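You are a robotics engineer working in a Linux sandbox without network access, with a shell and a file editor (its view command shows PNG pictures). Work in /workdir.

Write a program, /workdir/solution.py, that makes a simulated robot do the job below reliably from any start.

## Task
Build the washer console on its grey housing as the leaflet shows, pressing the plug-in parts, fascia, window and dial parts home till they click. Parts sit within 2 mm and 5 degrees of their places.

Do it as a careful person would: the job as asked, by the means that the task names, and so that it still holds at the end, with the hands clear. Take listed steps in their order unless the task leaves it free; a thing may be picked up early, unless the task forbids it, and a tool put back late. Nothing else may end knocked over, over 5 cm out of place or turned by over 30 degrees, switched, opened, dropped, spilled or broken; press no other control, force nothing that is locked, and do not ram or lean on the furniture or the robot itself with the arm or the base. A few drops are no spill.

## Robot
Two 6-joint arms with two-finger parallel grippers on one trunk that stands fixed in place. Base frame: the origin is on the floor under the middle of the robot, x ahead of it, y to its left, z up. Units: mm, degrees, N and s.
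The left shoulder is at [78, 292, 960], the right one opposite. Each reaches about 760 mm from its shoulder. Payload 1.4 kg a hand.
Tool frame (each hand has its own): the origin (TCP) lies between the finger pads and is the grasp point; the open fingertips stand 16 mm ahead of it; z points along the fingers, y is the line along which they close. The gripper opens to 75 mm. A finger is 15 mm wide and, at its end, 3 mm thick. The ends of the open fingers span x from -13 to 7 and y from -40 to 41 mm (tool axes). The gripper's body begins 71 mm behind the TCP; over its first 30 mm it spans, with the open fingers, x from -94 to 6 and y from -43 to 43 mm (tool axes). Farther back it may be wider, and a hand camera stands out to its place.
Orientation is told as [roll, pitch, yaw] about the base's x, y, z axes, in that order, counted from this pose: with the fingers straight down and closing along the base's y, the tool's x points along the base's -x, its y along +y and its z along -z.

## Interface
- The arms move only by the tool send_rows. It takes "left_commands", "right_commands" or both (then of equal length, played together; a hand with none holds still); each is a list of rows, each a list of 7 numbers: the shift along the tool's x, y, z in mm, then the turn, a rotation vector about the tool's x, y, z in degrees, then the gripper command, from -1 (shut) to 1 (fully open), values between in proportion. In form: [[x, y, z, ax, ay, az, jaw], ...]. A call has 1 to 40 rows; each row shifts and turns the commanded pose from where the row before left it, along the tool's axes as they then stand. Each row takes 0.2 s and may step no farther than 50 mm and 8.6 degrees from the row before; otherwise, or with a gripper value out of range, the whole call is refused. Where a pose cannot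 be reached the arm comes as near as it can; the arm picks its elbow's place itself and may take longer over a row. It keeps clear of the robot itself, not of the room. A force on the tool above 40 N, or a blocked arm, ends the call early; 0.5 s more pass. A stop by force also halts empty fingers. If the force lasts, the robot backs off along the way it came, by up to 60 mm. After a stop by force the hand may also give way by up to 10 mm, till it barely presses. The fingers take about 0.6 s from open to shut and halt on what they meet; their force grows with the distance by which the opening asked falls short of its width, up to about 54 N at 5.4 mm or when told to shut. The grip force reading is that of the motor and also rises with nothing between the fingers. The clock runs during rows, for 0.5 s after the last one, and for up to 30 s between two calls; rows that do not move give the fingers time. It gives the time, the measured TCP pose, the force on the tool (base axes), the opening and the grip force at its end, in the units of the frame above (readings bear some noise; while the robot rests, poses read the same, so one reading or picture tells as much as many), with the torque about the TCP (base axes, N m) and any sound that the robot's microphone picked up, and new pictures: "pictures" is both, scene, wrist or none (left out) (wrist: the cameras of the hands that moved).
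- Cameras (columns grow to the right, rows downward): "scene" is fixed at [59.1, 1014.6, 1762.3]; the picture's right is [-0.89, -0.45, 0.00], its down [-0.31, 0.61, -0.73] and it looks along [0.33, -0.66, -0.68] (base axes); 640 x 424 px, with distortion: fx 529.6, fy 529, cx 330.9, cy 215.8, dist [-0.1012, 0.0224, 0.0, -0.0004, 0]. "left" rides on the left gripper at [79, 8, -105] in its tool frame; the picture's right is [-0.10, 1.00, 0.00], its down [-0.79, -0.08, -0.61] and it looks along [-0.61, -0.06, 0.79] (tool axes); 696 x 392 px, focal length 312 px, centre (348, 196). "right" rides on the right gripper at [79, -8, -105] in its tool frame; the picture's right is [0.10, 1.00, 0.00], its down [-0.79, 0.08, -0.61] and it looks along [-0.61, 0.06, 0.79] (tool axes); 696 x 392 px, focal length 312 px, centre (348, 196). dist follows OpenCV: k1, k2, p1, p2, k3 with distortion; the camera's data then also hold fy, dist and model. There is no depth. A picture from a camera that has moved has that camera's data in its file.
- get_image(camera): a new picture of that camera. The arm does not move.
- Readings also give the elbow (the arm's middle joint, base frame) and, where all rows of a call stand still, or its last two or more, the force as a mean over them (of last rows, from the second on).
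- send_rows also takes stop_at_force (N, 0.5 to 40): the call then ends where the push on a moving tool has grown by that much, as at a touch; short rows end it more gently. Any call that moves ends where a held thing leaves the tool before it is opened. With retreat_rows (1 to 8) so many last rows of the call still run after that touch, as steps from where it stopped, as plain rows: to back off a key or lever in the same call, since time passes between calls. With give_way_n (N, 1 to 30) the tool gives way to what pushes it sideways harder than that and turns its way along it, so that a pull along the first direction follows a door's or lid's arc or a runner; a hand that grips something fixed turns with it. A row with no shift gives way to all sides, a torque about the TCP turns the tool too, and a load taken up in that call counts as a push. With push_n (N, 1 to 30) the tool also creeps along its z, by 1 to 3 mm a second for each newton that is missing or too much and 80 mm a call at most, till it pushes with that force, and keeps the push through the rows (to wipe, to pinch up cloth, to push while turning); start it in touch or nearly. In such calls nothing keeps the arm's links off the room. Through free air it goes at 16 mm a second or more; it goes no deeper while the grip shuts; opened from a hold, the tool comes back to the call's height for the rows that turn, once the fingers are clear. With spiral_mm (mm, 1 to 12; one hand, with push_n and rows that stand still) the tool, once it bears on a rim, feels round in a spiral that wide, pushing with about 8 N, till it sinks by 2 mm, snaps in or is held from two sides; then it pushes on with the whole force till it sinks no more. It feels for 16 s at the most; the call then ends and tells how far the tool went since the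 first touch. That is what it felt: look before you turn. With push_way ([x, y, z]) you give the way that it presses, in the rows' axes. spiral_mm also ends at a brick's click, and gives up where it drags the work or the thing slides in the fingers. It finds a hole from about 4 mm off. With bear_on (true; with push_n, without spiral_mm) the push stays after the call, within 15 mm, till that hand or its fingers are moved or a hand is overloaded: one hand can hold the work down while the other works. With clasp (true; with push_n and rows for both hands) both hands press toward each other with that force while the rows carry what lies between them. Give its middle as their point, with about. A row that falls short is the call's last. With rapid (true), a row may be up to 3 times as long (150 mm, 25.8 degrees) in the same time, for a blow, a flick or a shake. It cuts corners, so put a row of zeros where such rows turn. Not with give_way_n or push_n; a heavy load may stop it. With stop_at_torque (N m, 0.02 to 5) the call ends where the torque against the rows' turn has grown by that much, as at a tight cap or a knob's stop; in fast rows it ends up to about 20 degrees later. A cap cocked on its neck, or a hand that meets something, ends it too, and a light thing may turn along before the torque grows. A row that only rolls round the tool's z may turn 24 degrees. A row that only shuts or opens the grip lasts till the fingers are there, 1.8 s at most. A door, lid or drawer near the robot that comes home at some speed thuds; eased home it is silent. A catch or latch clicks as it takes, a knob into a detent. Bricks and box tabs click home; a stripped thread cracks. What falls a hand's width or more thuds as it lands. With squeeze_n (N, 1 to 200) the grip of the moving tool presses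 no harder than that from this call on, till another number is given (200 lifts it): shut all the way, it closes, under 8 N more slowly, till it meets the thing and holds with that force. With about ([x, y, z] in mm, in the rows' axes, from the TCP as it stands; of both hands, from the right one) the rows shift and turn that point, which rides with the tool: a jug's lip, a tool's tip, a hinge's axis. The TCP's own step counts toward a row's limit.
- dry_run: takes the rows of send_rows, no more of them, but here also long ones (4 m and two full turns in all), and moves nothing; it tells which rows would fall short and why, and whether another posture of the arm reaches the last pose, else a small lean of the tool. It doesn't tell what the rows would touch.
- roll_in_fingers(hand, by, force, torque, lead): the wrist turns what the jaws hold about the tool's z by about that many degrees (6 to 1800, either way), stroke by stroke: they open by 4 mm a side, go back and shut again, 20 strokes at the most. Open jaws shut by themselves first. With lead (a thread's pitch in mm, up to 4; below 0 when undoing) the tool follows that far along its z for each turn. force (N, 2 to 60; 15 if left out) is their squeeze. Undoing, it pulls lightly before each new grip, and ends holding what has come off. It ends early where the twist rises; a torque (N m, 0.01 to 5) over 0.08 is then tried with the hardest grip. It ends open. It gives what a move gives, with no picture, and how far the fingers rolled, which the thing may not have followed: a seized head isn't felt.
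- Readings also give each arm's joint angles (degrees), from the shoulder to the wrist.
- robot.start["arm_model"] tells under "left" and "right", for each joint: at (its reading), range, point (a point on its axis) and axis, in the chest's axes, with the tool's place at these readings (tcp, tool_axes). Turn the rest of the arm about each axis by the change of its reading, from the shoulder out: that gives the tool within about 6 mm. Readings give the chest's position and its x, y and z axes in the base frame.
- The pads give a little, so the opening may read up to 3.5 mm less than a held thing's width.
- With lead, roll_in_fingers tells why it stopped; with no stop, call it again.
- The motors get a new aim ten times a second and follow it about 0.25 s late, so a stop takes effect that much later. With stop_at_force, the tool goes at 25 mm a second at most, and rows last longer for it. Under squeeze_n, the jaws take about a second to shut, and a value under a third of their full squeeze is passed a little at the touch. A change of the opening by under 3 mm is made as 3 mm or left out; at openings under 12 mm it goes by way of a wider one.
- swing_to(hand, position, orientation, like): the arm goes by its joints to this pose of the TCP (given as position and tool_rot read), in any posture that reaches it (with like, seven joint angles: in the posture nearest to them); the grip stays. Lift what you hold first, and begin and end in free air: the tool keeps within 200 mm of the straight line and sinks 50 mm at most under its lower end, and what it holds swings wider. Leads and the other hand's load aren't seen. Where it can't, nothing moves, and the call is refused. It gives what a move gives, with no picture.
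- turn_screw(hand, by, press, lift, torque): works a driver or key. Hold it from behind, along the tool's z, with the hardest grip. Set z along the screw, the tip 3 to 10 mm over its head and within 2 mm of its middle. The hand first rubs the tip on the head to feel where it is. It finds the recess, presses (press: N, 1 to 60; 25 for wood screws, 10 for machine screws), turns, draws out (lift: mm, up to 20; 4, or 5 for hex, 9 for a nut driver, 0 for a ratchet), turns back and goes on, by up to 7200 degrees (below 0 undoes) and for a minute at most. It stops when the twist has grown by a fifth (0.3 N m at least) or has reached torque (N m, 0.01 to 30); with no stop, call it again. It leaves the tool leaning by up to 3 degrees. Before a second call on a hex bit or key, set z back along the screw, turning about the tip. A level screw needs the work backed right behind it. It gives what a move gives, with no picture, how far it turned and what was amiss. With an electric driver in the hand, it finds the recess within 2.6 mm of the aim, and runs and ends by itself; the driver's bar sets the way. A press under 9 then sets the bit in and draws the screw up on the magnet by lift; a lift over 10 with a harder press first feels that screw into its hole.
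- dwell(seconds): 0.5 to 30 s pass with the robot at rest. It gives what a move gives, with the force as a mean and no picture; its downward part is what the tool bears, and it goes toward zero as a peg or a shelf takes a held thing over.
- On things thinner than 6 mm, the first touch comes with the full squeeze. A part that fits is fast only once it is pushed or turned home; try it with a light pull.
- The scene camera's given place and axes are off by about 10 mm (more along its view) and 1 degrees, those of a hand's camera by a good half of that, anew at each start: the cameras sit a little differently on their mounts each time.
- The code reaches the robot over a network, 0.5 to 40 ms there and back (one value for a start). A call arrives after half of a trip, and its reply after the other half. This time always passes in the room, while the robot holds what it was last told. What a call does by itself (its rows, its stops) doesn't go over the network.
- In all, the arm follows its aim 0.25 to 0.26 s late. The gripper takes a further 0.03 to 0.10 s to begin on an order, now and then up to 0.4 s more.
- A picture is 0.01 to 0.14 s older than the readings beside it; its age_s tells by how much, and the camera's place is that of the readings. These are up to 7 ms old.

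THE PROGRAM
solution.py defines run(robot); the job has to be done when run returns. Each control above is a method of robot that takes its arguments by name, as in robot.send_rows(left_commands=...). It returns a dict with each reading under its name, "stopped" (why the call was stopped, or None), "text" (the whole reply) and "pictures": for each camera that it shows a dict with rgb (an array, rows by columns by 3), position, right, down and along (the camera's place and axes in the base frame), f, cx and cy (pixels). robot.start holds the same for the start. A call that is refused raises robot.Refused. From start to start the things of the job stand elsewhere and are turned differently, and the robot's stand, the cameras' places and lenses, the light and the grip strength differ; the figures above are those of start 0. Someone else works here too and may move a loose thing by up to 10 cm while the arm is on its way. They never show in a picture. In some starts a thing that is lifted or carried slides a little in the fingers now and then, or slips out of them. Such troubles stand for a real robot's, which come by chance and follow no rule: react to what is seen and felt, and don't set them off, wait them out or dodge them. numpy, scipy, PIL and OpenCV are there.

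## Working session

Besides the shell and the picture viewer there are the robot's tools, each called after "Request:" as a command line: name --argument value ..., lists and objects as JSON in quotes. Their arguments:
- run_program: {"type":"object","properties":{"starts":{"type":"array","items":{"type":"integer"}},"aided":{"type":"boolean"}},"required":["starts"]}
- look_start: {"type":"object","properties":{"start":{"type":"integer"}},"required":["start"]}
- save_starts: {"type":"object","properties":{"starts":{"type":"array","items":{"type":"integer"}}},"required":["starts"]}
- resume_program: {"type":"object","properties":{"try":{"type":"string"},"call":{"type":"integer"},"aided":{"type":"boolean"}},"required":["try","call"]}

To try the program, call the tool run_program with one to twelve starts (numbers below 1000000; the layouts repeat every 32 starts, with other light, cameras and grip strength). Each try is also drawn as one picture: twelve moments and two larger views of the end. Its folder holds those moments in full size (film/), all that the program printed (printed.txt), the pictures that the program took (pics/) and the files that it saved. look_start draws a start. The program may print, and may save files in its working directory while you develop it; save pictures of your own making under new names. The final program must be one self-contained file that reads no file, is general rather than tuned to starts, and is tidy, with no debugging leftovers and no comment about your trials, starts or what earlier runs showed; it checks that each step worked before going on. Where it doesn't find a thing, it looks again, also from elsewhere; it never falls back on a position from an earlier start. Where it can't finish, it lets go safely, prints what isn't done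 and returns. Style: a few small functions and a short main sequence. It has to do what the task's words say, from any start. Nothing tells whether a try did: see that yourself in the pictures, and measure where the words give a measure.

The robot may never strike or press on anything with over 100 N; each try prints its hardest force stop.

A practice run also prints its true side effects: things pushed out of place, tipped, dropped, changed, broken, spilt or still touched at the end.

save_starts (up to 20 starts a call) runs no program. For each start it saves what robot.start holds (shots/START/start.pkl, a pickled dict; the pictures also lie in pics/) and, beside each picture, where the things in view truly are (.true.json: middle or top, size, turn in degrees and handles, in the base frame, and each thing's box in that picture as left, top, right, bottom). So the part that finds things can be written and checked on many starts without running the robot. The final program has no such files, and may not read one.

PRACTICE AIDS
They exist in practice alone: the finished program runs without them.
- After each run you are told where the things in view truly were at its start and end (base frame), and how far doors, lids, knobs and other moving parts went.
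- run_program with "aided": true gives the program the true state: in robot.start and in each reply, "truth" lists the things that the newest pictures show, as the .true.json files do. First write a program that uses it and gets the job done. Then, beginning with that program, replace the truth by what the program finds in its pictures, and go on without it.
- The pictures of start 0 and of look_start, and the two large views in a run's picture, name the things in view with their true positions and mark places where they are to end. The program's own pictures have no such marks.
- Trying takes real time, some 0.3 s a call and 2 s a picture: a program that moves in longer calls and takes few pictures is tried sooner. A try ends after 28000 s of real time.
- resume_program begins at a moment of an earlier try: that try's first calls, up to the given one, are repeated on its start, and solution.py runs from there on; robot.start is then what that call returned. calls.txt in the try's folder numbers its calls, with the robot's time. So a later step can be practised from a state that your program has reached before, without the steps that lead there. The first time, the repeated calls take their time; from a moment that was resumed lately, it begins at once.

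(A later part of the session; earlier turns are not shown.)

```bash
cd /workdir; ls; wc -l src/*; cat dev/build.sh; cat src/a_geom.py src/b_solid.py src/c_parts.py
```

```text
__pycache__
dev
exp
geo.py
k1.py
k2.py
lst.py
mont.py
pics
rot.py
runs
shots
solution.py
src
start0
tri.py
v
zoom.py
    90 src/a_geom.py
   157 src/b_solid.py
   203 src/c_parts.py
   217 src/d_view.py
   229 src/e_arm.py
   310 src/f_plan.py
    95 src/g_see.py
    85 src/h_calib.py
   221 src/i_find.py
   139 src/j_look.py
   268 src/k_work.py
  2014 total
#!/bin/bash
# build.sh            final program;  build.sh t   with tracing;  build.sh t CHECKPOINT [steps]  resume
cd /workdir; cat src/[a-z]_*.py > solution.py
[ -n "$1" ] && cat dev/trace.py >> solution.py
[ -n "$2" ] && echo "RESUME='$(realpath $2)'; UPTO=${3:-99}" >> solution.py
python3 -c "import ast;ast.parse(open('solution.py').read())"; wc -l solution.py
"""Builds the washer console as its leaflet shows.

Every part has a small solid model. The hand cameras fit these models to the edges in their pictures,
which gives where the hand, what it holds and the work truly are. Units: mm, N and degrees.
"""
import collections
import contextlib
import functools
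import itertools
import re

import cv2
import numpy as np
from scipy import ndimage
from scipy.spatial import ConvexHull
from scipy.spatial.transform import Rotation

TABLE = 740.0
UP = np.array([0.0, 0.0, 1.0])


class Trouble(Exception):
    """Something did not work, and may be tried again."""


class Lost(Exception):
    """The job can't be finished."""


# ---------------------------------------------------------------- poses (4 x 4 matrices)

def shift(x=0.0, y=0.0, z=0.0):
    T = np.eye(4)
    T[:3, 3] = x, y, z
    return T


def turn(axis, degrees):
    """A turn, or an array of turns, about the x, y or z axis (0, 1, 2)."""
    c, s = np.cos(np.radians(degrees)), np.sin(np.radians(degrees))
    i, j = (axis + 1) % 3, (axis + 2) % 3
    T = np.zeros(np.shape(c) + (4, 4)) + np.eye(4)
    T[..., i, i], T[..., i, j], T[..., j, i], T[..., j, j] = c, -s, s, c
    return T


def twist(v):
    """The pose given by a shift and a rotation vector."""
    T = shift(*v[:3])
    T[:3, :3] = cv2.Rodrigues(np.radians(np.asarray(v[3:], float)))[0]
    return T


def untwist(T):
    return np.r_[T[:3, 3], Rotation.from_matrix(T[:3, :3]).as_rotvec(degrees=True)]


def raised(T, by):
    return shift(z=by) @ T


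def inv(T):
    out = np.eye(4)
    out[:3, :3] = T[:3, :3].T
    out[:3, 3] = -T[:3, :3].T @ T[:3, 3]
    return out


def apply(T, points):
    return np.asarray(points, float) @ T[:3, :3].T + T[:3, 3]


def length(v):
    return np.sqrt(np.sum(np.square(v), axis=-1))


def unit(v):
    return v / np.maximum(length(v), 1e-9)[..., None]


def heading(v):
    return np.degrees(np.arctan2(v[1], v[0]))


def angle(a, b):
    return np.degrees(np.arccos(np.clip(np.dot(a, b), -1, 1)))


def wrap(degrees):
    return (degrees + 180) % 360 - 180


# ---------------------------------------------------------------- solid models

class Solid:
    """A convex solid, less its holes. `disc` (x, y, radius) makes it an upright cylinder."""

    def __init__(self, corners, planes, lines, colour, holes=(), disc=None):
        self.corners, self.planes = np.array(corners, float), np.array(planes, float)
        self.lines, self.colour, self.holes, self.disc = lines, np.array(colour, float), holes, disc
        self.middle = (self.corners.min(0) + self.corners.max(0)) / 2
        self.radius = length(self.corners - self.middle).max()
        self.rims, self.clear = self._rims(), SEE_THROUGH.get(colour, 0)

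    def _rims(self):
        """Points on the sharp edges, with the edges' directions."""
        out = [np.zeros((0, 6))] + [line_points(a, b) for a, b in self.lines]
        if self.disc:
            x, y, r = self.disc
            a = np.linspace(0, 2 * np.pi, int(8 + 2 * round(r)), endpoint=False)
            c, s, o = np.cos(a), np.sin(a), 0 * a
            out += [np.c_[x + r * c, y + r * s, o + z, -s, c, o] for z in self.corners[[0, -1], 2]]
        return np.vstack(out)

    def edges(self, eye):
        """The edge points as seen from `eye`, with those of the holes."""
        out = [self.rims] + [hole.edges(eye) for hole in self.holes]
        if self.disc:
            x, y, r = self.disc
            far = np.hypot(eye[0] - x, eye[1] - y)
            for side in (-1, 1) if far > r else ():
                a = np.arctan2(eye[1] - y, eye[0] - x) + side * np.arccos(r / far)
                out.append(line_points(*[(x + r * np.cos(a), y + r * np.sin(a), z) for z in self.corners[[0, -1], 2]]))
        return np.vstack(out)

    def span(self, eye, rays):
        """Where the rays enter and leave the solid, and its normals there."""
        rate = rays @ self.planes[:, :3].T
        rate[np.abs(rate) < 1e-9] = 1e-9
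        t = (self.planes[:, 3] - self.planes[:, :3] @ eye) / rate
        near, far = np.where(rate < 0, t, -1e9), np.where(rate > 0, t, 1e9)
        t0, t1 = near.max(1), far.min(1)
        n0, n1 = self.planes[near.argmax(1), :3], self.planes[far.argmin(1), :3]
        if self.disc:
            off, flat = eye[:2] - self.disc[:2], rays[:, :2]
            a, b = np.sum(flat * flat, 1) + 1e-12, flat @ off
            square = b * b - a * (off @ off - self.disc[2] ** 2)
            root = np.sqrt(np.maximum(square, 0))
            for t, n, sign in ((t0, n0, -1), (t1, n1, 1)):
                side = (sign * root - b) / a
                on = sign * side < sign * t
                t[on] = side[on]
                n[on] = np.c_[(off + flat[on] * side[on, None]) / self.disc[2], np.zeros(on.sum())]
            t1[square <= 0] = -1e9
        return t0, t1, n0, n1

    def hit(self, eye, rays):
        """Distance to the surface along each ray (inf for a miss), its normal, and whether it is in a hole."""
        t, leave, normal, _ = self.span(eye, rays)
        inner = np.zeros(len(rays), bool)
        for hole in self.holes:
            h0, h1, _, wall = hole.span(eye, rays)
            through = (h0 <= t + 1e-3) & (h1 > t)
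            t[through], normal[through] = h1[through], -wall[through]
            inner |= through
        return np.where((t < leave - 1e-3) & (t > 0), t, np.inf), normal, inner

    def distance(self, points, faces=slice(None)):
        """About how far the points lie outside the solid."""
        d = (points @ self.planes[faces, :3].T - self.planes[faces, 3]).max(1, initial=-1e9)
        if self.disc:
            d = np.maximum(d, length(points[:, :2] - self.disc[:2]) - self.disc[2])
        for hole in self.holes:
            level = np.abs(points[:, 2] - hole.middle[2]) < np.ptp(hole.corners[:, 2]) / 2 + 1
            d = np.where(level, np.maximum(d, -hole.distance(points, hole.planes[:, 2] == 0)), d)
        return d

    def moved(self, by):
        return Solid(self.corners + by, np.c_[self.planes[:, :3], self.planes[:, 3] + self.planes[:, :3] @ by],
                     [(a + by, b + by) for a, b in self.lines], tuple(self.colour), [hole.moved(by) for hole in self.holes],
                     self.disc and (*(self.disc[:2] + by[:2]), self.disc[2]))


def line_points(a, b):
    a, b = np.array(a, float), np.array(b, float)
    size = round(length(b - a) / 4) * 4 + 1
    count = int(max(2, size / np.clip(size / 8, 2, 6)))
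    part = (np.arange(count)[:, None] + 0.5) / count
    return np.c_[a + part * (b - a), np.tile(unit(b - a), (count, 1))]


def box(x, y, long, wide, z0, z1, colour=(0, 0, 0), holes=()):
    low, high = np.array([x - long / 2, y - wide / 2, z0]), np.array([x + long / 2, y + wide / 2, z1])
    corners = [np.where(pick, high, low) for pick in itertools.product((0, 1), repeat=3)]
    lines = [(corners[i], corners[i + bit]) for bit in (1, 2, 4) for i in range(8) if not i & bit]
    return Solid(corners, np.r_[np.c_[np.eye(3), high], np.c_[-np.eye(3), -low]], lines, colour, holes)


def disc(x, y, across, z0, z1, colour=(0, 0, 0), holes=()):
    r, around = across / 2, np.linspace(0, 2 * np.pi, 12, endpoint=False)
    corners = [(x + r * np.cos(a), y + r * np.sin(a), z) for z in (z0, z1) for a in around]
    return Solid(corners, [(0, 0, 1, z1), (0, 0, -1, -z0)], [], colour, holes, (x, y, r))


def hull(corners, lines, colour, holes=()):
    planes = np.unique(ConvexHull(corners).equations.round(4), axis=0) * [1, 1, 1, -1]
    return Solid(corners, planes, [(corners[i], corners[j]) for i, j in lines], colour, holes)


def cone(below, above, z0, z1, colour, holes=()):
    corners = [apply(turn(2, yaw), (across / 2, 0, z)) for yaw in range(0, 360, 15) for across, z in ((below, z0), (above, z1))]
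    return hull(corners, [(i - 2, i) for i in range(len(corners))], colour, holes)


def skin(solids, spacing):
    """Points on the boxes around the solids."""
    points = []
    for solid in solids:
        low, high = solid.corners.min(0), solid.corners.max(0)
        lines = [np.linspace(a, b, int((b - a) / spacing) + 2) for a, b in zip(low, high)]
        grid = np.stack(np.meshgrid(*lines), -1).reshape(-1, 3)
        points.append(grid[((grid == low) | (grid == high)).any(1)])
    return np.vstack(points)


class Body:
    """Solids at a pose."""

    def __init__(self, solids, pose):
        self.solids, self.pose = solids, pose

    def corners(self):
        return apply(self.pose, np.vstack([solid.corners for solid in self.solids]))

    def distance(self, points):
        local = apply(inv(self.pose), points)
        return np.min([solid.distance(local) for solid in self.solids], axis=0)


def cast(bodies, eye, rays):
    """For each unit ray: how far it goes, the colour that it should meet, and which body (-1: the table)."""
    depth = np.where(rays[:, 2] < -1e-3, (TABLE - 1 - eye[2]) / np.minimum(rays[:, 2], -1e-3), 1e5)
    colour, which = np.tile(BLUE_TOP, (len(rays), 1)), np.full(len(rays), -1)
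    for number, body in sorted(enumerate(bodies), key=lambda pair: pair[1].solids[0].clear):
        R, behind = body.pose[:3, :3], depth.copy() if body.solids[0].clear else depth
        local_eye, local = R.T @ (eye - body.pose[:3, 3]), rays @ R
        for solid in body.solids:
            to = solid.middle - local_eye
            near = np.flatnonzero(to @ to - (local @ to) ** 2 < solid.radius ** 2)
            if len(near):
                t, normal, inner = solid.hit(local_eye, local[near])
                first = t < behind[near]
                up, near = (normal[first] @ R[2]).clip(-0.2)[:, None], near[first]
                light = (SIDE_LIGHT + (1 - SIDE_LIGHT) * up) * np.where(inner[first], 0.75, 1)[:, None]
                colour[near] += (solid.colour * light - colour[near]) * (1 - solid.clear)
                depth[near], which[near] = t[first], number
    return depth, colour, which


# ---------------------------------------------------------------- the things of the job
# Each is modelled as it stands when built in: x toward the dial, y away from the keys, z up from its foot.

BLUE_TOP, SIDE_LIGHT = np.array([103.0, 120, 139]), np.array([0.42, 0.445, 0.47])
BLACK, DARK, GREY, WHITE = (45, 46, 46), (61, 63, 63), (134, 139, 140), (222, 226, 227)
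PAPER, CREAM, CHROME, SMOKED, HAZY = (230, 226, 208), (214, 212, 193), (175, 177, 175), (62, 78, 78), (60, 62, 66)
BRASS, PINK, GREEN, PURPLE = (160, 138, 75), (200, 159, 161), (58, 105, 72), (78, 69, 102)
ORANGE, YELLOW, TEAL, NAVY, SLATE = (198, 112, 57), (203, 182, 66), (94, 182, 178), (60, 83, 133), (86, 90, 92)
MIRROR = (100, 100, 100)  # an upright mirror shows what lies under it, as if it were clear
SEE_THROUGH = {SMOKED: 0.25, HAZY: 0.72, MIRROR: 0.95}
KEY_COLOURS = {"red": (177, 64, 62), "blue": (60, 101, 168), "grey": (141, 146, 150), "green": (68, 152, 86)}
KEYS = [(-63.5 + 21 * (i - 2.5), -11.5) for i in range(6)]
PIN = (79, 16)  # the red pin that tells the housing's ends apart
ROUND = 24


class Kind:
    """A kind of thing.

    turns: in how many ways it can be turned about z and look the same
    rests: the tilts, about x and then y, in which it can lie, the likeliest first
    grips: where the pads go (x, y, z), the width there, the closing line's heading and the fingers' depth
    entry: how far above its place it first meets what takes it
    loose: how far above its place it may be let go
    """

    def __init__(self, solids, colour, turns=1, rests=((0, 0),), grips=(), entry=0, loose=0, rough=False, lifts=(0,), vague=1):
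        self.solids, self.colour, self.turns, self.grips = solids, np.array(colour, float), turns, grips
        self.entry, self.loose, self.rough, self.lifts, self.vague = entry, loose, rough, lifts, vague
        corners = np.vstack([solid.corners for solid in solids])
        self.middle = (corners.min(0) + corners.max(0)) / 2
        self.radius, self.height = length(corners - self.middle).max(), corners[:, 2].max()
        self.large = self.radius > 60
        self.level = 0 if rough else solids[0].corners[:, 2].max() if self.large else 5
        self.bulk = np.prod(np.sort(np.ptp(corners, axis=0))[1:]) * (0.8 if turns == ROUND else 1)
        self.skin, points = skin(solids[:1], 40), skin(solids, 1 + self.radius / 15)
        self.surface = points[Body(solids, np.eye(4)).distance(points) < 0.3]
        self.foot = corners[corners[:, 2] < 0.1]
        self.foot_size = np.ptp(self.foot[:, :2], axis=0).min() / 2
        tilts = [turn(1, y) @ turn(0, x) @ shift(*-self.middle) for x, y in rests]
        self.rests = [shift(z=-apply(tilt, corners)[:, 2].min()) @ tilt for tilt in tilts]


def socket(x, y, outside, inside, top):
    shape = box if len(outside) == 2 else disc
    return shape(x, y, *outside, 1.6, top, BLACK, [shape(x, y, *inside, 1.6, top)])


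def tube(outside, inside, z0, z1, colour):
    return disc(0, 0, outside, z0, z1, colour, [disc(0, 0, inside, z0, z1)])


def board_solids():
    return ([box(0, 0, 281, 47, 0, 1.6, GREEN, [disc(*PIN, 5.4, 0, 1.6)])]
            + [disc(x, y, 8.7, 1.6, 3.4, DARK) for x, y in KEYS]
            + [disc(x, -11.5, 4.2, 1.6, 16.2, CREAM) for x in (-131.5, 4.5)]
            + [socket(x, 12.3, (17, 11.8), (11.6, 6.5), 6.9) for x in (-118, -84)]
            + [socket(-52, 12.3, (18, 10), (13.1, 4.5), 6.9), socket(-25, 12.3, (13.7,), (7.2,), 6.9),
               socket(46, 5.9, (31.2, 9.5), (27.3, 4.2), 13.8), socket(110, 0, (24.7,), (11.8,), 6.6),
               box(5, 12.4, 21.5, 18, 1.6, 21, NAVY), box(5, 12.4, 13.6, 18.3, 1.6, 21.2, (195, 160, 75))])


def housing_solids():
    return ([box(0, 0, 294, 60, 0, 3.3, GREY), box(0, 0, 288.3, 54.3, 3.3, 11, GREY, [box(0, 0, 282, 48, 3.3, 11)]),
             disc(*PIN, 4.8, 3.3, 16, KEY_COLOURS["red"])]
            + [box(x, 0, 4.1, 48, 3.3, 8, GREY) for x in (-135, -85, -35, 20, 60, 110, 135)])


def fascia_solids():
    holes = [disc(x, y, 15.4, 30, 33) for x, y in KEYS]
    holes += [disc(110, 0, 31.6, 30, 33), box(46, 0, 51.8, 27.7, 30, 33), box(0, 0, 289, 55, 0, 30.01)]
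    return [box(0, 0, 294.2, 60.2, 0, 33, WHITE, holes)]


def frame_solids():
    holes = [disc(x + 63.5, 0, 14.4, 0, 11.5) for x, _ in KEYS] + [disc(x, 0, 5, 0, 11.5) for x in (-68, 68)]
    return [box(0, 0, 147.2, 22.3, 0, 11.5, CREAM, holes)]


def display_solids():
    loops = [(x, y) for x in (-10.95, 2.5, 13.95) for y in (-3.55, 3.55)]
    return ([box(0, 0, 49.4, 23.5, 6.5, 15.5, (200, 200, 195)), box(0, 0, 49.41, 23.51, 15.4, 15.6, BLACK),
             box(0, 5.9, 25.2, 3.4, 0, 6.5, BRASS), disc(-20.4, 5.3, 4, 15.6, 15.7, KEY_COLOURS["red"])]
            + [box(x, y, 8, 9.1, 15.6, 15.7, (170, 178, 172), [box(x, y, 4.7, 5.1, 15.65, 15.7)]) for x, y in loops])


def plug_in(long, wide, plug, colour):
    solids = [box(0, 0, long, wide, 5.4, 19.3, colour), box(0, 0, *plug, 0, 5.4, BRASS)]
    grips = [(0, 0, 14.5, long, 0, 4), (0, 0, 13, long, 0, 2), (0, 0, 15.5, wide, 90, 4)]
    return Kind(solids, colour, 2, ((90, 0), (0, 0), (0, 90), (180, 0)), grips, entry=5.3)


def key(colour):
    return Kind([disc(0, 0, 13.5, 0, 28.4, colour)], colour, ROUND, ((0, 0), (90, 0)), [(0, 0, 24, 14, 0, 4), (0, 0, 22, 14, 0, 2)], 10, 3)


def wedge(wide, deep, high, colour):
    corners = [(x, y, z) for x in (-wide / 2, wide / 2) for y, z in ((0, 0), (deep / 2, high), (deep, 0))]
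    return hull(corners, [(0, 3), (0, 1), (3, 4), (1, 4), (1, 2), (4, 5), (2, 5)], colour)


KINDS = {
    "housing": Kind(housing_solids(), GREY),
    "board": Kind(board_solids(), GREEN, grips=[(5, 12.4, 15, 21.5, 0, 7), (5, 12.4, 15, 18, 90, 7)], entry=11, lifts=(0, 12)),
    "key frame": Kind(frame_solids(), CREAM, 2, ((0, 0), (90, 0)), [(0, 0, 8, 22, 90, 4)], 15),
    "relay": plug_in(18.7, 14.6, (11, 4.2), ORANGE),
    "capacitor": plug_in(17.8, 10.6, (12.1, 2.5), YELLOW),
    "buzzer": Kind([disc(0, 0, 13.8, 5.5, 15.3, SLATE), disc(0, 0, 6.6, 0, 5.5, BRASS)], SLATE, ROUND,
                   ((0, 0), (90, 0), (180, 0)), [(0, 0, 11.5, 14, 0, 4), (0, 0, 11.5, 14, 0, 2)], 5.3),
    "display": Kind(display_solids(), BLACK, 1, ((22, 0), (-55, 0), (90, 0), (-90, 0), (180, 0)),
                    [(0, 0, 12, 50, 0, 4), (0, 0, 12, 50, 0, 2), (0, 0, 12, 24, 90, 4), (0, 0, 12, 24, 90, 2)], 6, vague=1.5),
    "rotor": Kind([disc(0, 0, across, z0, z1, PURPLE) for across, z0, z1 in
                   ((24.7, 5.5, 16.2), (11, 0, 5.5), (13.7, 16.2, 33.2), (8.2, 33.2, 42.6))], PURPLE, ROUND,
                  ((107, 0), (0, 0), (38, 0)), [(0, 0, 27, 14, 0, 5), (0, 0, 27, 14, 0, 2), (0, 0, 12, 25, 0, 4)], 5.3),
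    "light ring": Kind([tube(41, 25.6, 0, 21.6, TEAL)], TEAL, ROUND, ((0, 0), (90, 0)),
                       [(0, 0, 16, 41, 0, 6)], 17),
    "fascia": Kind(fascia_solids(), WHITE, grips=[(0, 0, 22, 60, 90, 9), (84, 0, 31.4, 26, 0, 5)], entry=8.5),
    "window": Kind([box(0, 0, 57.7, 33.4, 3, 8.4, HAZY), box(0, 0, 52.4, 27.9, 0, 3, SMOKED)], DARK, 2,
                   grips=[(0, 0, 6, 34, 90, 2), (0, 0, 6, 58, 0, 2)], entry=3, loose=1.5, vague=2),
    "bezel": Kind([tube(44, 24.3, 3, 8.6, MIRROR), tube(30, 24.3, 0, 3, MIRROR),
                   cone(44.2, 41, 8.6, 10.6, CHROME, [disc(0, 0, 24.3, 8.6, 10.6)])],
                  CHROME, ROUND, grips=[(0, 0, 6.5, 45, 0, 3), (0, 0, 6.5, 45, 0, 2)], entry=3, loose=1.5, vague=1.3),
    "knob": Kind([disc(0, 0, 33.6, 0, 18, WHITE, [disc(0, 0, 22.4, 13.3, 18)])], WHITE, ROUND,
                 ((0, 0), (90, 0), (180, 0)), [(0, 0, 12, 34, 0, 5)], 10),
    "cap": Kind([disc(0, 0, 29.2, 3, 8.7, NAVY), disc(0, 0, 21, 0, 3, NAVY), cone(29.2, 26, 8.7, 10.5, NAVY)], NAVY, ROUND,
                grips=[(0, 0, 6.5, 29, 0, 3), (0, 0, 6.5, 29, 0, 2)], entry=3, loose=1.5),
    **{name + " key": key(colour) for name, colour in KEY_COLOURS.items()},
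    "plug tray": Kind([box(0, 0, 150, 104, 0, 12.2, PINK, [
        box(-50, -30, 12.2, 7.1, 4, 12.2), box(0, -30, 12.2, 7.1, 4, 12.2), box(50, -30, 13.3, 5.1, 4, 12.2),
        box(-30, 31, 27.5, 5.5, 4, 12.2), disc(50, 25, 8, 4, 12.2)])], PINK),
    "dial tray": Kind([box(0, 0, 156, 116, 0, 12.2, PINK, [
        disc(-40, 30, 32.8, 4, 12.2), disc(-40, -33, 13.1, 4, 12.2), disc(40, -33, 22.8, 4, 12.2),
        box(37, 31, 52, 28, 10, 12.2)])], PINK),
    "board rest": Kind([box(0, 0, 169, 12, 0, 4, DARK)] + [box(x, 0, 11.6, 35.4, 0, 11.4, DARK) for x in (-90, 90)], DARK, 2),
    "leaflet": Kind([wedge(421, 294, 263, PAPER)], PAPER, 2, rough=True),
    "bin": Kind([box(0, 0, 230, 142, 0, 130, DARK)], BLACK, 2, rough=True, vague=2.2),
}

# The leaflet's steps: the part, what takes it, its place there, and where it is pressed till it clicks.
STEPS = [
    ("board", "housing", (0, 0, 8), None),
    ("key frame", "board", (-63.5, -11.5, 1.6), None),
    ("relay", "board", (-118, 12.3, 1.7), (0, 0)),
    ("relay", "board", (-84, 12.3, 1.7), (0, 0)),
    ("capacitor", "board", (-52, 12.3, 1.7), (0, 0)),
    ("buzzer", "board", (-25, 12.3, 2), (0, 0)),
    ("display", "board", (46, 0, 7.8), (0, 6)),
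    ("rotor", "board", (110, 0, 2), (0, 0)),
    ("light ring", "board", (110, 0, 1.6), None),
    *[(colour + " key", "board", (x, y, 4), None)
      for colour, (x, y) in zip(("red", "blue", "grey", "grey", "grey", "green"), KEYS)],
    ("fascia", "housing", (0, 0, 3.3), (0, 0)),
    ("window", "fascia", (46, 0, 30.2), (0, 0)),
    ("bezel", "fascia", (110, 0, 30), (0, 0)),
    ("knob", "rotor", (0, 0, 33.5), (0, 0)),
    ("cap", "knob", (0, 0, 15), (0, 0)),
]


class Thing(Body):
    """A thing on the table or in a hand. `host` is what it has been built onto."""

    def __init__(self, name, pose, kind=None):
        self.name, self.kind, self.host = name, kind or KINDS[name], None
        super().__init__(self.kind.solids, pose)

    def middle(self):
        return apply(self.pose, self.kind.middle)


# ---------------------------------------------------------------- the gripper, in the tool's frame

FINGER = np.array([(16, -4, 2.9), (-10.7, -26, 7.6), (-53, -54, 25)])  # along it: z, rear edge's x, thickness
PALM = [box(-43.5, 0, 101, 90, -110, -53, BLACK), box(-44, 0, 70, 70, -200, -110, BLACK),
        box(83, 0, 24, 44, -134, -108, BLACK), box(40, 0, 70, 36, -150, -120, BLACK)]


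def finger_solids(width):
    solids = []
    for side, piece in itertools.product((-1, 1), (0, 1)):
        corners = [(x, side * (width / 2 + y), z) for z, rear, thick in FINGER[piece:piece + 2]
                   for x, y in ((6, 0), (6, thick), (rear, thick / 2), (rear, 0))]
        solids.append(hull(corners, [(1, 5), (3, 7), (0, 4)] + [(0, 1), (0, 3)] * (piece == 0), (60, 60, 60)))
    return solids


def finger_points(width, levels, spacing):
    points = []
    for z in levels:
        rear, thick = (np.interp(-z, -FINGER[:, 0], FINGER[:, i]) for i in (1, 2))
        points += [(x, side * (width / 2 + y), z) for side in (-1, 1)
                   for x in np.linspace(rear, 6, int((6 - rear) / spacing) + 2)
                   for y in np.linspace(0, thick, int(thick / spacing / 1.5) + 2)]
    return np.array(points)


@functools.cache
def hand_points(width):
    """Close points on the fingers' ends, and sparse ones on the rest of the hand."""
    return (finger_points(width, np.arange(16, -15, -3), 3),
            np.vstack([finger_points(width, np.linspace(-20, -53, 4), 12), skin(PALM[::2], 16), skin(PALM[1::2], 25)]))
```

```bash
cd /workdir; cat src/d_view.py src/e_arm.py
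```

```text
# ---------------------------------------------------------------- pictures and edge fitting

OPPONENT = np.array([[1 / 3, 1 / 3, 1 / 3], [1.2, -1.2, 0], [-0.7, -0.7, 1.4]], np.float32)
HUE = np.array([[-1, 0, 1], [-0.5, 1, -0.5], [1 / 3, 1 / 3, 1 / 3]], np.float32)


def hue(rgb):
    """How much bluer, greener and brighter a colour is than the table, as logarithms."""
    return np.log((np.asarray(rgb, np.float32) + 8) / (BLUE_TOP + 8).astype(np.float32)) @ HUE.T


def unlike(hues, rgb, vague=1):
    """From 0 where the hues may be those of this colour in some light, to 1."""
    wanted = hue(rgb)
    vivid = np.minimum(length(wanted[..., :2]), length((wanted - hue(GREY))[..., :2]))
    room = np.float32([0.055, 0.03, 0.5]) + vivid[..., None] * np.float32([0.28, 0.18, 0])
    return np.minimum(length((hues - wanted) / room) / (3 * vague), 1) ** 2


class View:
    """A picture, with its colours scaled so that the table has its usual blue, and the camera's pose."""

    def __init__(self, picture, pose=None):
        self.focal = np.array([picture["f"], picture.get("fy", picture["f"])])
        self.centre = np.array([picture["cx"], picture["cy"]])
        self.pose = told_pose(picture) if pose is None else pose
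        rgb = np.asarray(picture["rgb"], np.float32)
        if "dist" in picture:
            K = np.array([[self.focal[0], 0, self.centre[0]], [0, self.focal[1], self.centre[1]], [0, 0, 1]])
            rgb = cv2.undistort(rgb, K, np.array(picture["dist"], float))
        self.rgb = cv2.GaussianBlur(rgb * (BLUE_TOP / table_colour(rgb)).astype(np.float32), (0, 0), 0.6)
        self.tones, self.hues = self.rgb @ OPPONENT.T, hue(self.rgb)
        self.size = np.array(rgb.shape[1::-1])
        self.riders = []

    def project(self, points):
        local = apply(inv(self.pose), points)
        return local[..., :2] / np.maximum(local[..., 2:], 1) * self.focal + self.centre

    def rays(self, pixels):
        flat = (np.asarray(pixels, float) - self.centre) / self.focal
        return unit(np.c_[flat, np.ones(len(flat))]) @ self.pose[:3, :3].T

    def on_level(self, pixels, z):
        rays = self.rays(pixels)
        return self.pose[:3, 3] + rays * ((z - self.pose[2, 3]) / np.minimum(rays[:, 2:], -1e-3))

    def shows(self, pixels, margin=3):
        return np.all((pixels >= margin) & (pixels <= self.size - 1 - margin), axis=-1)

    def carried(self):
        """The fingers and what they hold, which ride with the camera."""
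        return [Body(rider.solids, self.pose @ rider.pose) for rider in self.riders]


def told_pose(picture):
    T = shift(*picture["position"])
    T[:3, :3] = Rotation.from_matrix(np.c_[picture["right"], picture["down"], picture["along"]]).as_matrix()
    return T


def table_colour(rgb):
    """The colour of the well lit parts of the blue table top."""
    small = cv2.resize(rgb, None, fx=0.2, fy=0.2, interpolation=cv2.INTER_AREA).reshape(-1, 3) + 1
    hue = np.log(small[:, [0, 2]] / small[:, 1:2])
    usual = np.log(BLUE_TOP[[0, 2]] / BLUE_TOP[1])
    near = np.ones(len(small), bool)
    for width in (0.19, 0.13, 0.09, 0.07):
        close = (length(hue - usual) < width) & (hue[:, 1] - hue[:, 0] > 0.17) & (small[:, 1] > 50)
        if close.sum() > 30:
            near, usual = close, np.median(hue[close], axis=0)
    return np.exp([usual[0], 0, usual[1]]) * np.percentile(small[near, 1], 60)


def sample(image, pixels):
    count = pixels.size // 2
    rows = np.resize(pixels.astype(np.float32), (count // 256 + 1, 256, 2))
    found = cv2.remap(image, rows, None, cv2.INTER_LINEAR, borderMode=cv2.BORDER_REPLICATE)
    return found.reshape(-1, *image.shape[2:])[:count].reshape(pixels.shape[:-1] + image.shape[2:])


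class Outline:
    """The edges of a body that a view should show, and the step in colour expected across each."""

    def __init__(self, view, body, others=(), riders=True):
        self.view, self.body = view, body
        eye = view.pose[:3, 3]
        edges = np.vstack([solid.edges(apply(inv(body.pose), eye)) for solid in body.solids])
        self.local, self.along = edges[:, :3], edges[:, 3:]
        ahead = (apply(body.pose, self.local) - eye) @ view.pose[:3, 2] > 30
        self.keep(ahead & view.shows(self.pixels()[0], 5))
        pixels, normal = self.pixels()
        bodies = [body, *others] + (view.carried() if riders else [])
        rays = view.rays(np.vstack([pixels + k * normal for k in (-0.7, 0.7, -3.5, 3.5)]))
        depth, colour, which = (a.reshape(4, len(pixels), *a.shape[1:]) for a in cast(bodies, eye, rays))
        gap = depth - length(apply(body.pose, self.local) - eye)
        own = (which[:2] == 0) & (np.abs(gap[:2]) < 6)
        covered = ((which > 0) & (gap < -6)).any(0) | (gap[:2] < -6).all(0) | (gap[:2] < -12).any(0)
        self.step = (colour[1] - colour[0]) @ OPPONENT.T
        self.keep(own.any(0) & ~covered & (length(self.step) > 12))

    def keep(self, which):
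        for name in ("local", "along", "step"):
            if hasattr(self, name):
                setattr(self, name, getattr(self, name)[which])

    def pixels(self):
        """Where the edges lie in the picture, and their normals there."""
        at = self.view.project(apply(self.body.pose, self.local))
        way = unit(self.view.project(apply(self.body.pose, self.local + 0.1 * self.along)) - at)
        return at, way[:, ::-1] * [1, -1]

    def profiles(self, reach):
        """Offsets along the normals; at each, the colour gradient as expected, and how like the edge it is."""
        at, normal = self.pixels()
        offsets = np.arange(-2 * reach - 2, 2 * reach + 3) / 2
        line = at[:, None] + offsets[:, None] * normal[:, None]
        side = (normal[:, ::-1] * [1, -1])[:, None]
        tones = sum(sample(self.view.tones, line + k * side) for k in (-1, 0, 1)) / 3
        change = tones[:, 4:] - tones[:, :-4]
        rise = np.einsum("nsc,nc->ns", change, unit(self.step))
        like = np.clip(rise / (length(change) + 2), 0, 1) * np.tanh(rise.clip(0) / (0.2 * length(self.step)[:, None] + 4))
        return offsets[2:-2], rise, like

    def measure(self, reach):
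        """Finds each edge within `reach` pixels; keeps its line in the picture and a weight."""
        at, self.normal = self.pixels()
        self.weight, self.level = np.zeros(len(at)), np.zeros(len(at))
        if len(at):
            offsets, rise, like = self.profiles(reach + 1)
            peak = (rise[:, 1:-1] >= rise[:, :-2]) & (rise[:, 1:-1] > rise[:, 2:])
            strong = np.sqrt(rise.clip(0) / np.maximum(rise.max(1, keepdims=True), 1))
            merit = (like * strong * np.exp(-0.5 * (offsets / (reach + 1)) ** 2))[:, 1:-1] * peak
            rows, best = np.arange(len(at)), merit.argmax(1) + 1
            a, b, c = (rise[rows, best + k] for k in (-1, 0, 1))
            found = offsets[best] + 0.25 * np.clip((a - c) / np.minimum(a - 2 * b + c, -1e-6), -1, 1)
            self.level = np.sum(at * self.normal, 1) + found
            self.weight = like[rows, best] ** 2 * (merit.max(1) > 0.1)

    def misses(self):
        """How far, in pixels, each edge lies from where it was found, and the gradient of that in space."""
        points = apply(self.body.pose, self.local)
        local = apply(inv(self.view.pose), points)
        scaled = self.normal * self.view.focal / local[:, 2:]
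        gradient = np.c_[scaled, -np.sum(scaled * local[:, :2], 1) / local[:, 2]] @ self.view.pose[:3, :3].T
        return np.sum(self.view.project(points) * self.normal, 1) - self.level, points, gradient

    def support(self):
        """The share of the expected edges that the picture shows at their places."""
        if not len(self.local):
            return 0.0
        self.measure(2)
        return float(np.mean(np.sqrt(self.weight) * np.exp(-0.5 * (self.misses()[0] / 0.9) ** 2)))


class Free:
    """Lets views or bodies move together in a fit, by about `sigma` along and about the axes of `frame`."""

    def __init__(self, owners, sigma, frame):
        self.owners, self.sigma, self.frame = owners, np.maximum(sigma, 1e-3), twist(untwist(frame))
        self.value = np.zeros(6)

    def nudge(self, step):
        self.value = self.value + step
        move = self.frame @ twist(step) @ inv(self.frame)
        for owner in self.owners:
            owner.pose = move @ owner.pose

    def motions(self):
        """How each owner shifts and turns about the base's axes for a unit step of each value."""
        R, M = self.frame[:3, :3], np.zeros((6, 6))
        M[:3, :3], M[3:, 3:], M[:3, 3:] = R, R, np.radians(np.cross(self.frame[:3, 3], R.T).T)
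        return {owner: M for owner in self.owners}


def fit(outlines, frees, reaches=(6, 4, 3, 2, 2), noise=0.7):
    """Moves what is free till the outlines lie on the edges of their pictures. Gives the covariance."""
    prior = np.concatenate([free.sigma for free in frees]) ** -2.0
    ends = np.cumsum([0] + [len(free.sigma) for free in frees])
    for reach in reaches:
        motion = collections.defaultdict(lambda: np.zeros((6, len(prior))))
        for free, first, last in zip(frees, ends, ends[1:]):
            for owner, M in free.motions().items():
                motion[owner][:, first:last] = M
        for outline in outlines:
            outline.measure(reach)
        for scale in (reach, reach / 2, reach / 4):
            H, g = np.diag(prior), prior * np.concatenate([free.value for free in frees])
            for outline in outlines:
                miss, points, gradient = outline.misses()
                J, M = np.c_[gradient, np.radians(np.cross(points, gradient))], motion[outline.body] - motion[outline.view]
                weight = outline.weight / (1 + (miss / scale) ** 2) ** 2 / (noise * max(1, scale)) ** 2
                H += M.T @ (J.T @ (J * weight[:, None])) @ M
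                g += M.T @ (J.T @ (weight * miss))
            for free, step in zip(frees, np.split(np.linalg.solve(H, -g), ends[1:-1])):
                free.nudge(step)
    return np.linalg.inv(H)


def best_shift(outlines, reach, stride=1):
    """The shift in pixels at which the outlines of one view meet the most edges, and the share that they meet."""
    at, normal = (np.vstack(a) for a in zip(*[outline.pixels() for outline in outlines]))
    step = np.vstack([outline.step for outline in outlines])
    if len(at) < 5:
        return np.zeros(2), 0.0
    few = slice(None, None, 1 + len(at) // 300)
    at, normal, step, tones = at[few], normal[few], step[few], outlines[0].view.tones
    span = np.arange(-reach, reach + 1, stride)
    shifts = np.stack(np.meshgrid(span, span), -1).reshape(-1, 2)
    grid, across = at[:, None] + shifts, (0.8 + 0.4 * stride) * normal[:, None]
    change = sample(tones, grid + across) - sample(tones, grid - across)
    rise = np.einsum("nsc,nc->ns", change, unit(step).astype(np.float32)).clip(0)
    score = np.mean(rise / (length(change) + 2) * np.tanh(rise / (0.3 * length(step)[:, None] + 4)), axis=0)
    best = np.argmax(score * (1 - 0.1 * (length(shifts) / reach) ** 2))
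    return shifts[best].astype(float), float(score[best])


# ---------------------------------------------------------------- the arms

LOW, HIGH = np.array([-148, -88, -999, -88, 2, -118]), np.array([173, 118, 175, 88, 178, 118])
FOREARM = np.hypot(245, 60)
STRAIGHT = np.degrees(np.arctan2(60, 245))  # what the elbow reads when the arm is stretched out
DOWN = np.diag([-1.0, 1, -1, 1])
WRIST_TO_TCP = np.array([44, 0, 166.3])
NARROW = -0.8  # the jaw command with which the fingers hide least
PLAY = 0.11  # degrees, in the first joint
STIFFNESS = np.array([80, 80, 80, 10, 10, 10])  # N m per radian
SAG = np.array([1.46, 2.8, 2.3, 10])  # degrees per metre of lever
SHAKE = np.array([0.6, 1, -1, 1.2, 1.2, 1.2])


def links(sign, q):
    """The frames of shoulder, elbow, wrist, hand and tool. `sign` is 1 for the left arm, -1 for the right."""
    q = np.moveaxis(q, -1, 0)
    shoulder = shift(60, 300 * sign, 960) @ turn(2, -sign * q[0]) @ shift(20) @ turn(1, q[1])
    elbow = shoulder @ shift(z=264) @ turn(1, q[2] - 90)
    wrist = elbow @ shift(245, 0, 60) @ turn(1, q[3] - 90)
    hand = wrist @ shift(z=-74) @ turn(0, sign * (q[4] - 90)) @ turn(2, sign * q[5])
    return np.array([shoulder, elbow, wrist, hand, hand @ DOWN @ shift(*WRIST_TO_TCP)])


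def joints(sign, poses, longest=None):
    """The joint angles for tool poses. Where these are too far, the elbow comes out more than straight.

    With `longest`, the wrist comes as near as it can without going farther than that from the shoulder.
    """
    R = poses[..., :3, :3]
    x, y, z = np.moveaxis(poses[..., :3, 3] - R @ WRIST_TO_TCP - [60, 300 * sign, 960], -1, 0)
    way = np.arctan2(y, x)
    c, s, M = np.cos(way)[..., None], np.sin(way)[..., None], R * [-1, 1, -1]
    ahead, across = c * M[..., 0, :] + s * M[..., 1, :], c * M[..., 1, :] - s * M[..., 0, :]
    pitch = np.arctan2(ahead[..., 2], M[..., 2, 2])
    out, up = np.hypot(x, y) - 20 + 74 * np.sin(pitch), z + 74 * np.cos(pitch)
    far = np.clip(np.hypot(out, up), 30, longest or 263.999 + FOREARM)
    shoulder = np.arctan2(out, up) - np.arccos((264 ** 2 + far ** 2 - FOREARM ** 2) / (2 * 264 * far))
    elbow = np.arccos((far ** 2 - 264 ** 2 - FOREARM ** 2) / (2 * 264 * FOREARM))
    elbow = elbow + np.radians(STRAIGHT + (0 if longest else far - np.hypot(out, up)))
    return np.degrees(np.stack([-sign * way, shoulder, elbow, pitch - shoulder - elbow + np.pi,
                                np.pi / 2 - sign * np.arcsin(across[..., 2].clip(-1, 1)),
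                                sign * np.arctan2(across[..., 0], across[..., 1])], -1))


def usual_mount(sign):
    """The camera's pose in the tool's frame."""
    right, down = np.array([-0.0975 * sign, 0.9952, 0.001]), np.array([-0.7872, -0.077 * sign, -0.6118])
    T = shift(79, 8 * sign, -105)
    T[:3, :3] = Rotation.from_matrix(np.c_[right, down, np.cross(right, down)]).as_matrix()
    return T


def between(a, b, step, degrees):
    """Poses on the straight way from a to b, no farther apart than `step` and `degrees`."""
    way = untwist(inv(a) @ b)
    count = int(np.ceil(max(length(way[:3]) / step, length(way[3:]) / degrees, 1e-9)))
    return [a @ twist(way * (i + 1) / count) for i in range(count)]


class Arm:
    """One arm. Its methods take and give true poses: `flaws` turns them into the poses that the robot reads.

    The flaws are the six joints' offsets, more sag in the wrist, and the shift and pitch of the arm's foot.
    `drift` is what the pictures add to them near the place where the hand works.
    """

    def __init__(self, robot, side):
        self.robot, self.side, self.sign = robot, side, 1 if side == "left" else -1
        self.flaws, self.play, self.q, self.mount = np.zeros(11), 0.0, None, usual_mount(self.sign)
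        self.held, self.in_hand, self.gripped = None, None, 0  # the load, its pose in the tool's frame and its width
        self.view, self.clicks, self.drift = None, 0, np.eye(4)
        self.setbacks = []  # tool poses at which something went wrong, and how much to shun each
        self.read(robot.start)
        self.aim, self.jaw = self.told, 1.0

    def read(self, reply):
        self.reply, self.width = reply, reply[self.side + "_grip_width"]
        self.force = np.array(reply[self.side + "_contact_force"])
        self.told = shift(*reply[self.side + "_position"])
        self.told[:3, :3] = Rotation.from_euler("xyz", reply[self.side + "_tool_rot"], degrees=True).as_matrix()
        self.told = self.told @ DOWN
        before, self.q = self.q, joints(self.sign, self.told)
        if before is not None:
            self.play = np.clip(self.play + before[0] - self.q[0], -PLAY, PLAY)
        if self.held:
            self.held.pose = self.tool() @ self.in_hand

    def bend(self, q):
        """By how much the true joint angles differ from their readings."""
        frames = links(self.sign, q)[:, :3]
        axes = [frames[0, :, 1]] * 3 + [self.sign * frames[2, :, 0]]
        lever = np.sum(np.cross(UP, frames[3:, :, 3].mean(0) - frames[:4, :, 3]) * axes, 1) / 1000
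        return self.flaws[:6] + np.r_[0, -0.3 * np.eye(4)[1] + (SAG + self.flaws[6] * np.eye(4)[2]) * lever, 0]

    def stand(self):
        """How the whole arm is displaced. The readings hide most of what the wrist's offsets do to the TCP."""
        pitch, roll, spin = self.flaws[3:6]
        hidden = [1.7 + 4.25 * pitch, self.sign * (0.5 - 1.1 * roll + 0.55 * spin), 0.4 - 0.55 * pitch]
        foot = shift(60, 300 * self.sign, 960)
        return foot @ shift(*(hidden + self.flaws[7:10])) @ turn(1, self.flaws[10] - 0.9) @ inv(foot)

    def tool_at(self, q, play):
        return self.stand() @ links(self.sign, q + self.bend(q) + [play, 0, 0, 0, 0, 0])[-1]

    def tool(self):
        return self.drift @ self.tool_at(self.q, self.play)

    def as_told(self, pose):
        q = joints(self.sign, inv(self.drift @ self.stand()) @ pose, 514.5)
        return links(self.sign, q - self.bend(q - self.bend(q)))[-1]

    def rows(self, poses):
        return [[*map(float, untwist(inv(a) @ b)), self.jaw] for a, b in itertools.pairwise([self.aim, *poses])]

    def send(self, aims, step=40, **options):
        """Moves through poses as the robot reads them."""
        poses = [pose for a, b in itertools.pairwise([self.aim, *aims]) for pose in between(a, b, step, 8)]
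        for some in (poses[first:first + 40] for first in range(0, len(poses), 40)):
            self.read(self.robot.send_rows(**{self.side + "_commands": self.rows(some)}, **options))
            self.clicks += any(sound in str(self.reply.get("heard")) for sound in ("click", "snap"))
            short = re.search(r"out of reach.*?row (\d+)", self.reply["text"])
            self.aim = self.told if self.reply["stopped"] else some[int(short[1]) - 1 if short else -1]
            if self.reply["stopped"] or short:
                raise Trouble(self.reply["stopped"] or "a pose is out of reach")
            if self.has_lost_load():
                raise Trouble(f"the {self.held.name} has slipped out")

    def has_lost_load(self):
        return self.held and self.width < 0.7 * self.gripped - 1

    def can_follow(self, poses):
        rows = self.rows([self.as_told(pose) for pose in poses[::-1 - len(poses) // 40][::-1]])
        return "short" not in self.robot.dry_run(**{self.side + "_commands": rows})["text"]

    def move(self, poses, step=40, **options):
        self.send([self.as_told(pose) for pose in poses], step, **options)

    def glide(self, poses):
        """Moves fast, but starts, turns and stops softly, so that the arm does not swing."""
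        aims = [aim for a, b in itertools.pairwise([self.aim, *map(self.as_told, poses)]) for aim in between(a, b, 38, 7.6)]
        for some in np.array_split(np.array(aims), 1 + len(aims) // 36):
            angles = joints(self.sign, np.array([self.aim] * 2 + [*some] + [some[-1]] * 2))
            smooth = ndimage.convolve1d(angles, np.array([1, 2, 3, 2, 1]) / 9, axis=0, mode="nearest")
            self.send([links(self.sign, q)[-1] for q in smooth], step=45)

    def grip(self, width, **options):
        self.jaw = float(np.clip(width / 37.5 - 1, -1, 1))
        self.send([self.aim] * 2, **options)

    def shake(self, poses, sizes):
        """Moves through the poses with a small shake, which frees the joints from their friction."""
        angles = joints(self.sign, np.array([self.as_told(pose) for pose in poses]))
        shaken = [links(self.sign, q + SHAKE * size * (-1) ** i)[-1] for i, (q, size) in enumerate(zip(angles, sizes))]
        self.send(shaken, step=30)
        self.play = 0.0
        self.read(self.reply)

    def ease(self, pose, size=0.8, last=0.1):
        """Goes straight to a pose near by, with a fading shake."""
        way = between(self.tool(), pose, 2, 1) + [pose] * 6
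        self.shake(way, [*np.linspace(size, last, len(way) - 1), 0])

    def settle(self, pose, within=0.8, size=0.9, tries=3):
        """Comes to rest at a pose in free air, and learns how far from its aim the arm rests there."""
        for _ in range(tries):
            self.ease(pose, size)
            self.aim = self.aim @ twist(0.7 * untwist(inv(self.aim) @ self.told))
            if length((self.tool() - pose)[:3, 3] * [1, 1, 0.6]) < within:
                break

    def pressing(self, pose, point, force):
        """What to ask for, so that the soft arm at `pose` presses down on `point` with `force`.

        Where a plumb push would bend the arm too far, the push slants a little away from the shoulder.
        """
        q, local = joints(self.sign, self.as_told(pose)), apply(inv(pose), point)
        at = np.array([apply(links(self.sign, q + d)[-1], local) for d in np.eye(7, 6) * 0.1])
        lever, outward = (at[:6] - at[6]) / np.radians(100), turn(2, -self.sign * q[0])[:3, 0]
        for slant in np.linspace(0, 0.3, 7):
            aim = links(self.sign, q + np.degrees(force * lever @ (slant * outward - UP) / STIFFNESS))[-1]
            if length((aim - pose)[:3, 3]) < 95:
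                break
        return aim

    def press(self, pose, point):
        """Presses harder and harder till something clicks, and lets up softly. Gives whether it clicked."""
        clicks = self.clicks
        with contextlib.suppress(Trouble):
            for force in (8, 14, 19, 24, 28, 31, 34, 37):
                self.send([self.pressing(pose, point, force)], step=7)
                if self.clicks > clicks:
                    break
        self.send([self.pressing(pose, point, force * share) for share in (0.3, 0.15, 0.05, 0.01, 0)], step=15)
        return self.clicks > clicks

    def look(self, fresh=True):
        """Takes a picture once the arm is at rest, or the one that came with the last reading."""
        if fresh:
            self.send([self.aim], pictures="wrist")
        view = View(self.reply["pictures"][self.side])
        view.arm, view.q, view.play, view.width = self, self.q, self.play, self.width
        self.view = view
        self.place(view)
        return view

    def place(self, view):
        """Works out where the camera was for one of its views."""
        view.pose = self.drift @ self.tool_at(view.q, view.play) @ self.mount
        view.riders = [Body(finger_solids(view.width) + PALM[:1], inv(self.mount))]

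    def hand(self):
        return Body(finger_solids(self.width) + PALM, self.tool())

    def balls(self, pose):
        """Centres and radii of balls that cover the arm and its load, with the tool at `pose`."""
        shoulder, elbow, wrist, hand, _ = links(self.sign, joints(self.sign, inv(self.stand()) @ pose))[:, :3, 3]
        centres = np.vstack([np.linspace(shoulder, elbow, 4), np.linspace(elbow, wrist, 6), [hand],
                             apply(pose, [(-44, 0, -85), (-20, 0, -30), (0, 0, 5), (83, 0, -120), (30, 0, -135)])])
        radii = [55] * 4 + [50] * 6 + [50, 75, 35 + self.width / 3, 14 + self.width / 2, 30, 35]
        load = apply(pose @ self.in_hand, skin(self.held.solids[:1], 60)) if self.held else np.zeros((0, 3))
        return np.vstack([centres, load]), np.r_[radii, np.full(len(load), 25)]

    def gap(self, pose, other, other_pose=None):
        """How far the arm, with its tool at `pose`, stays from the other one."""
        (mine, r), (theirs, s) = self.balls(pose), other.balls(other.tool() if other_pose is None else other_pose)
        return np.min(length(mine[:, None] - theirs) - r[:, None] - s)
```

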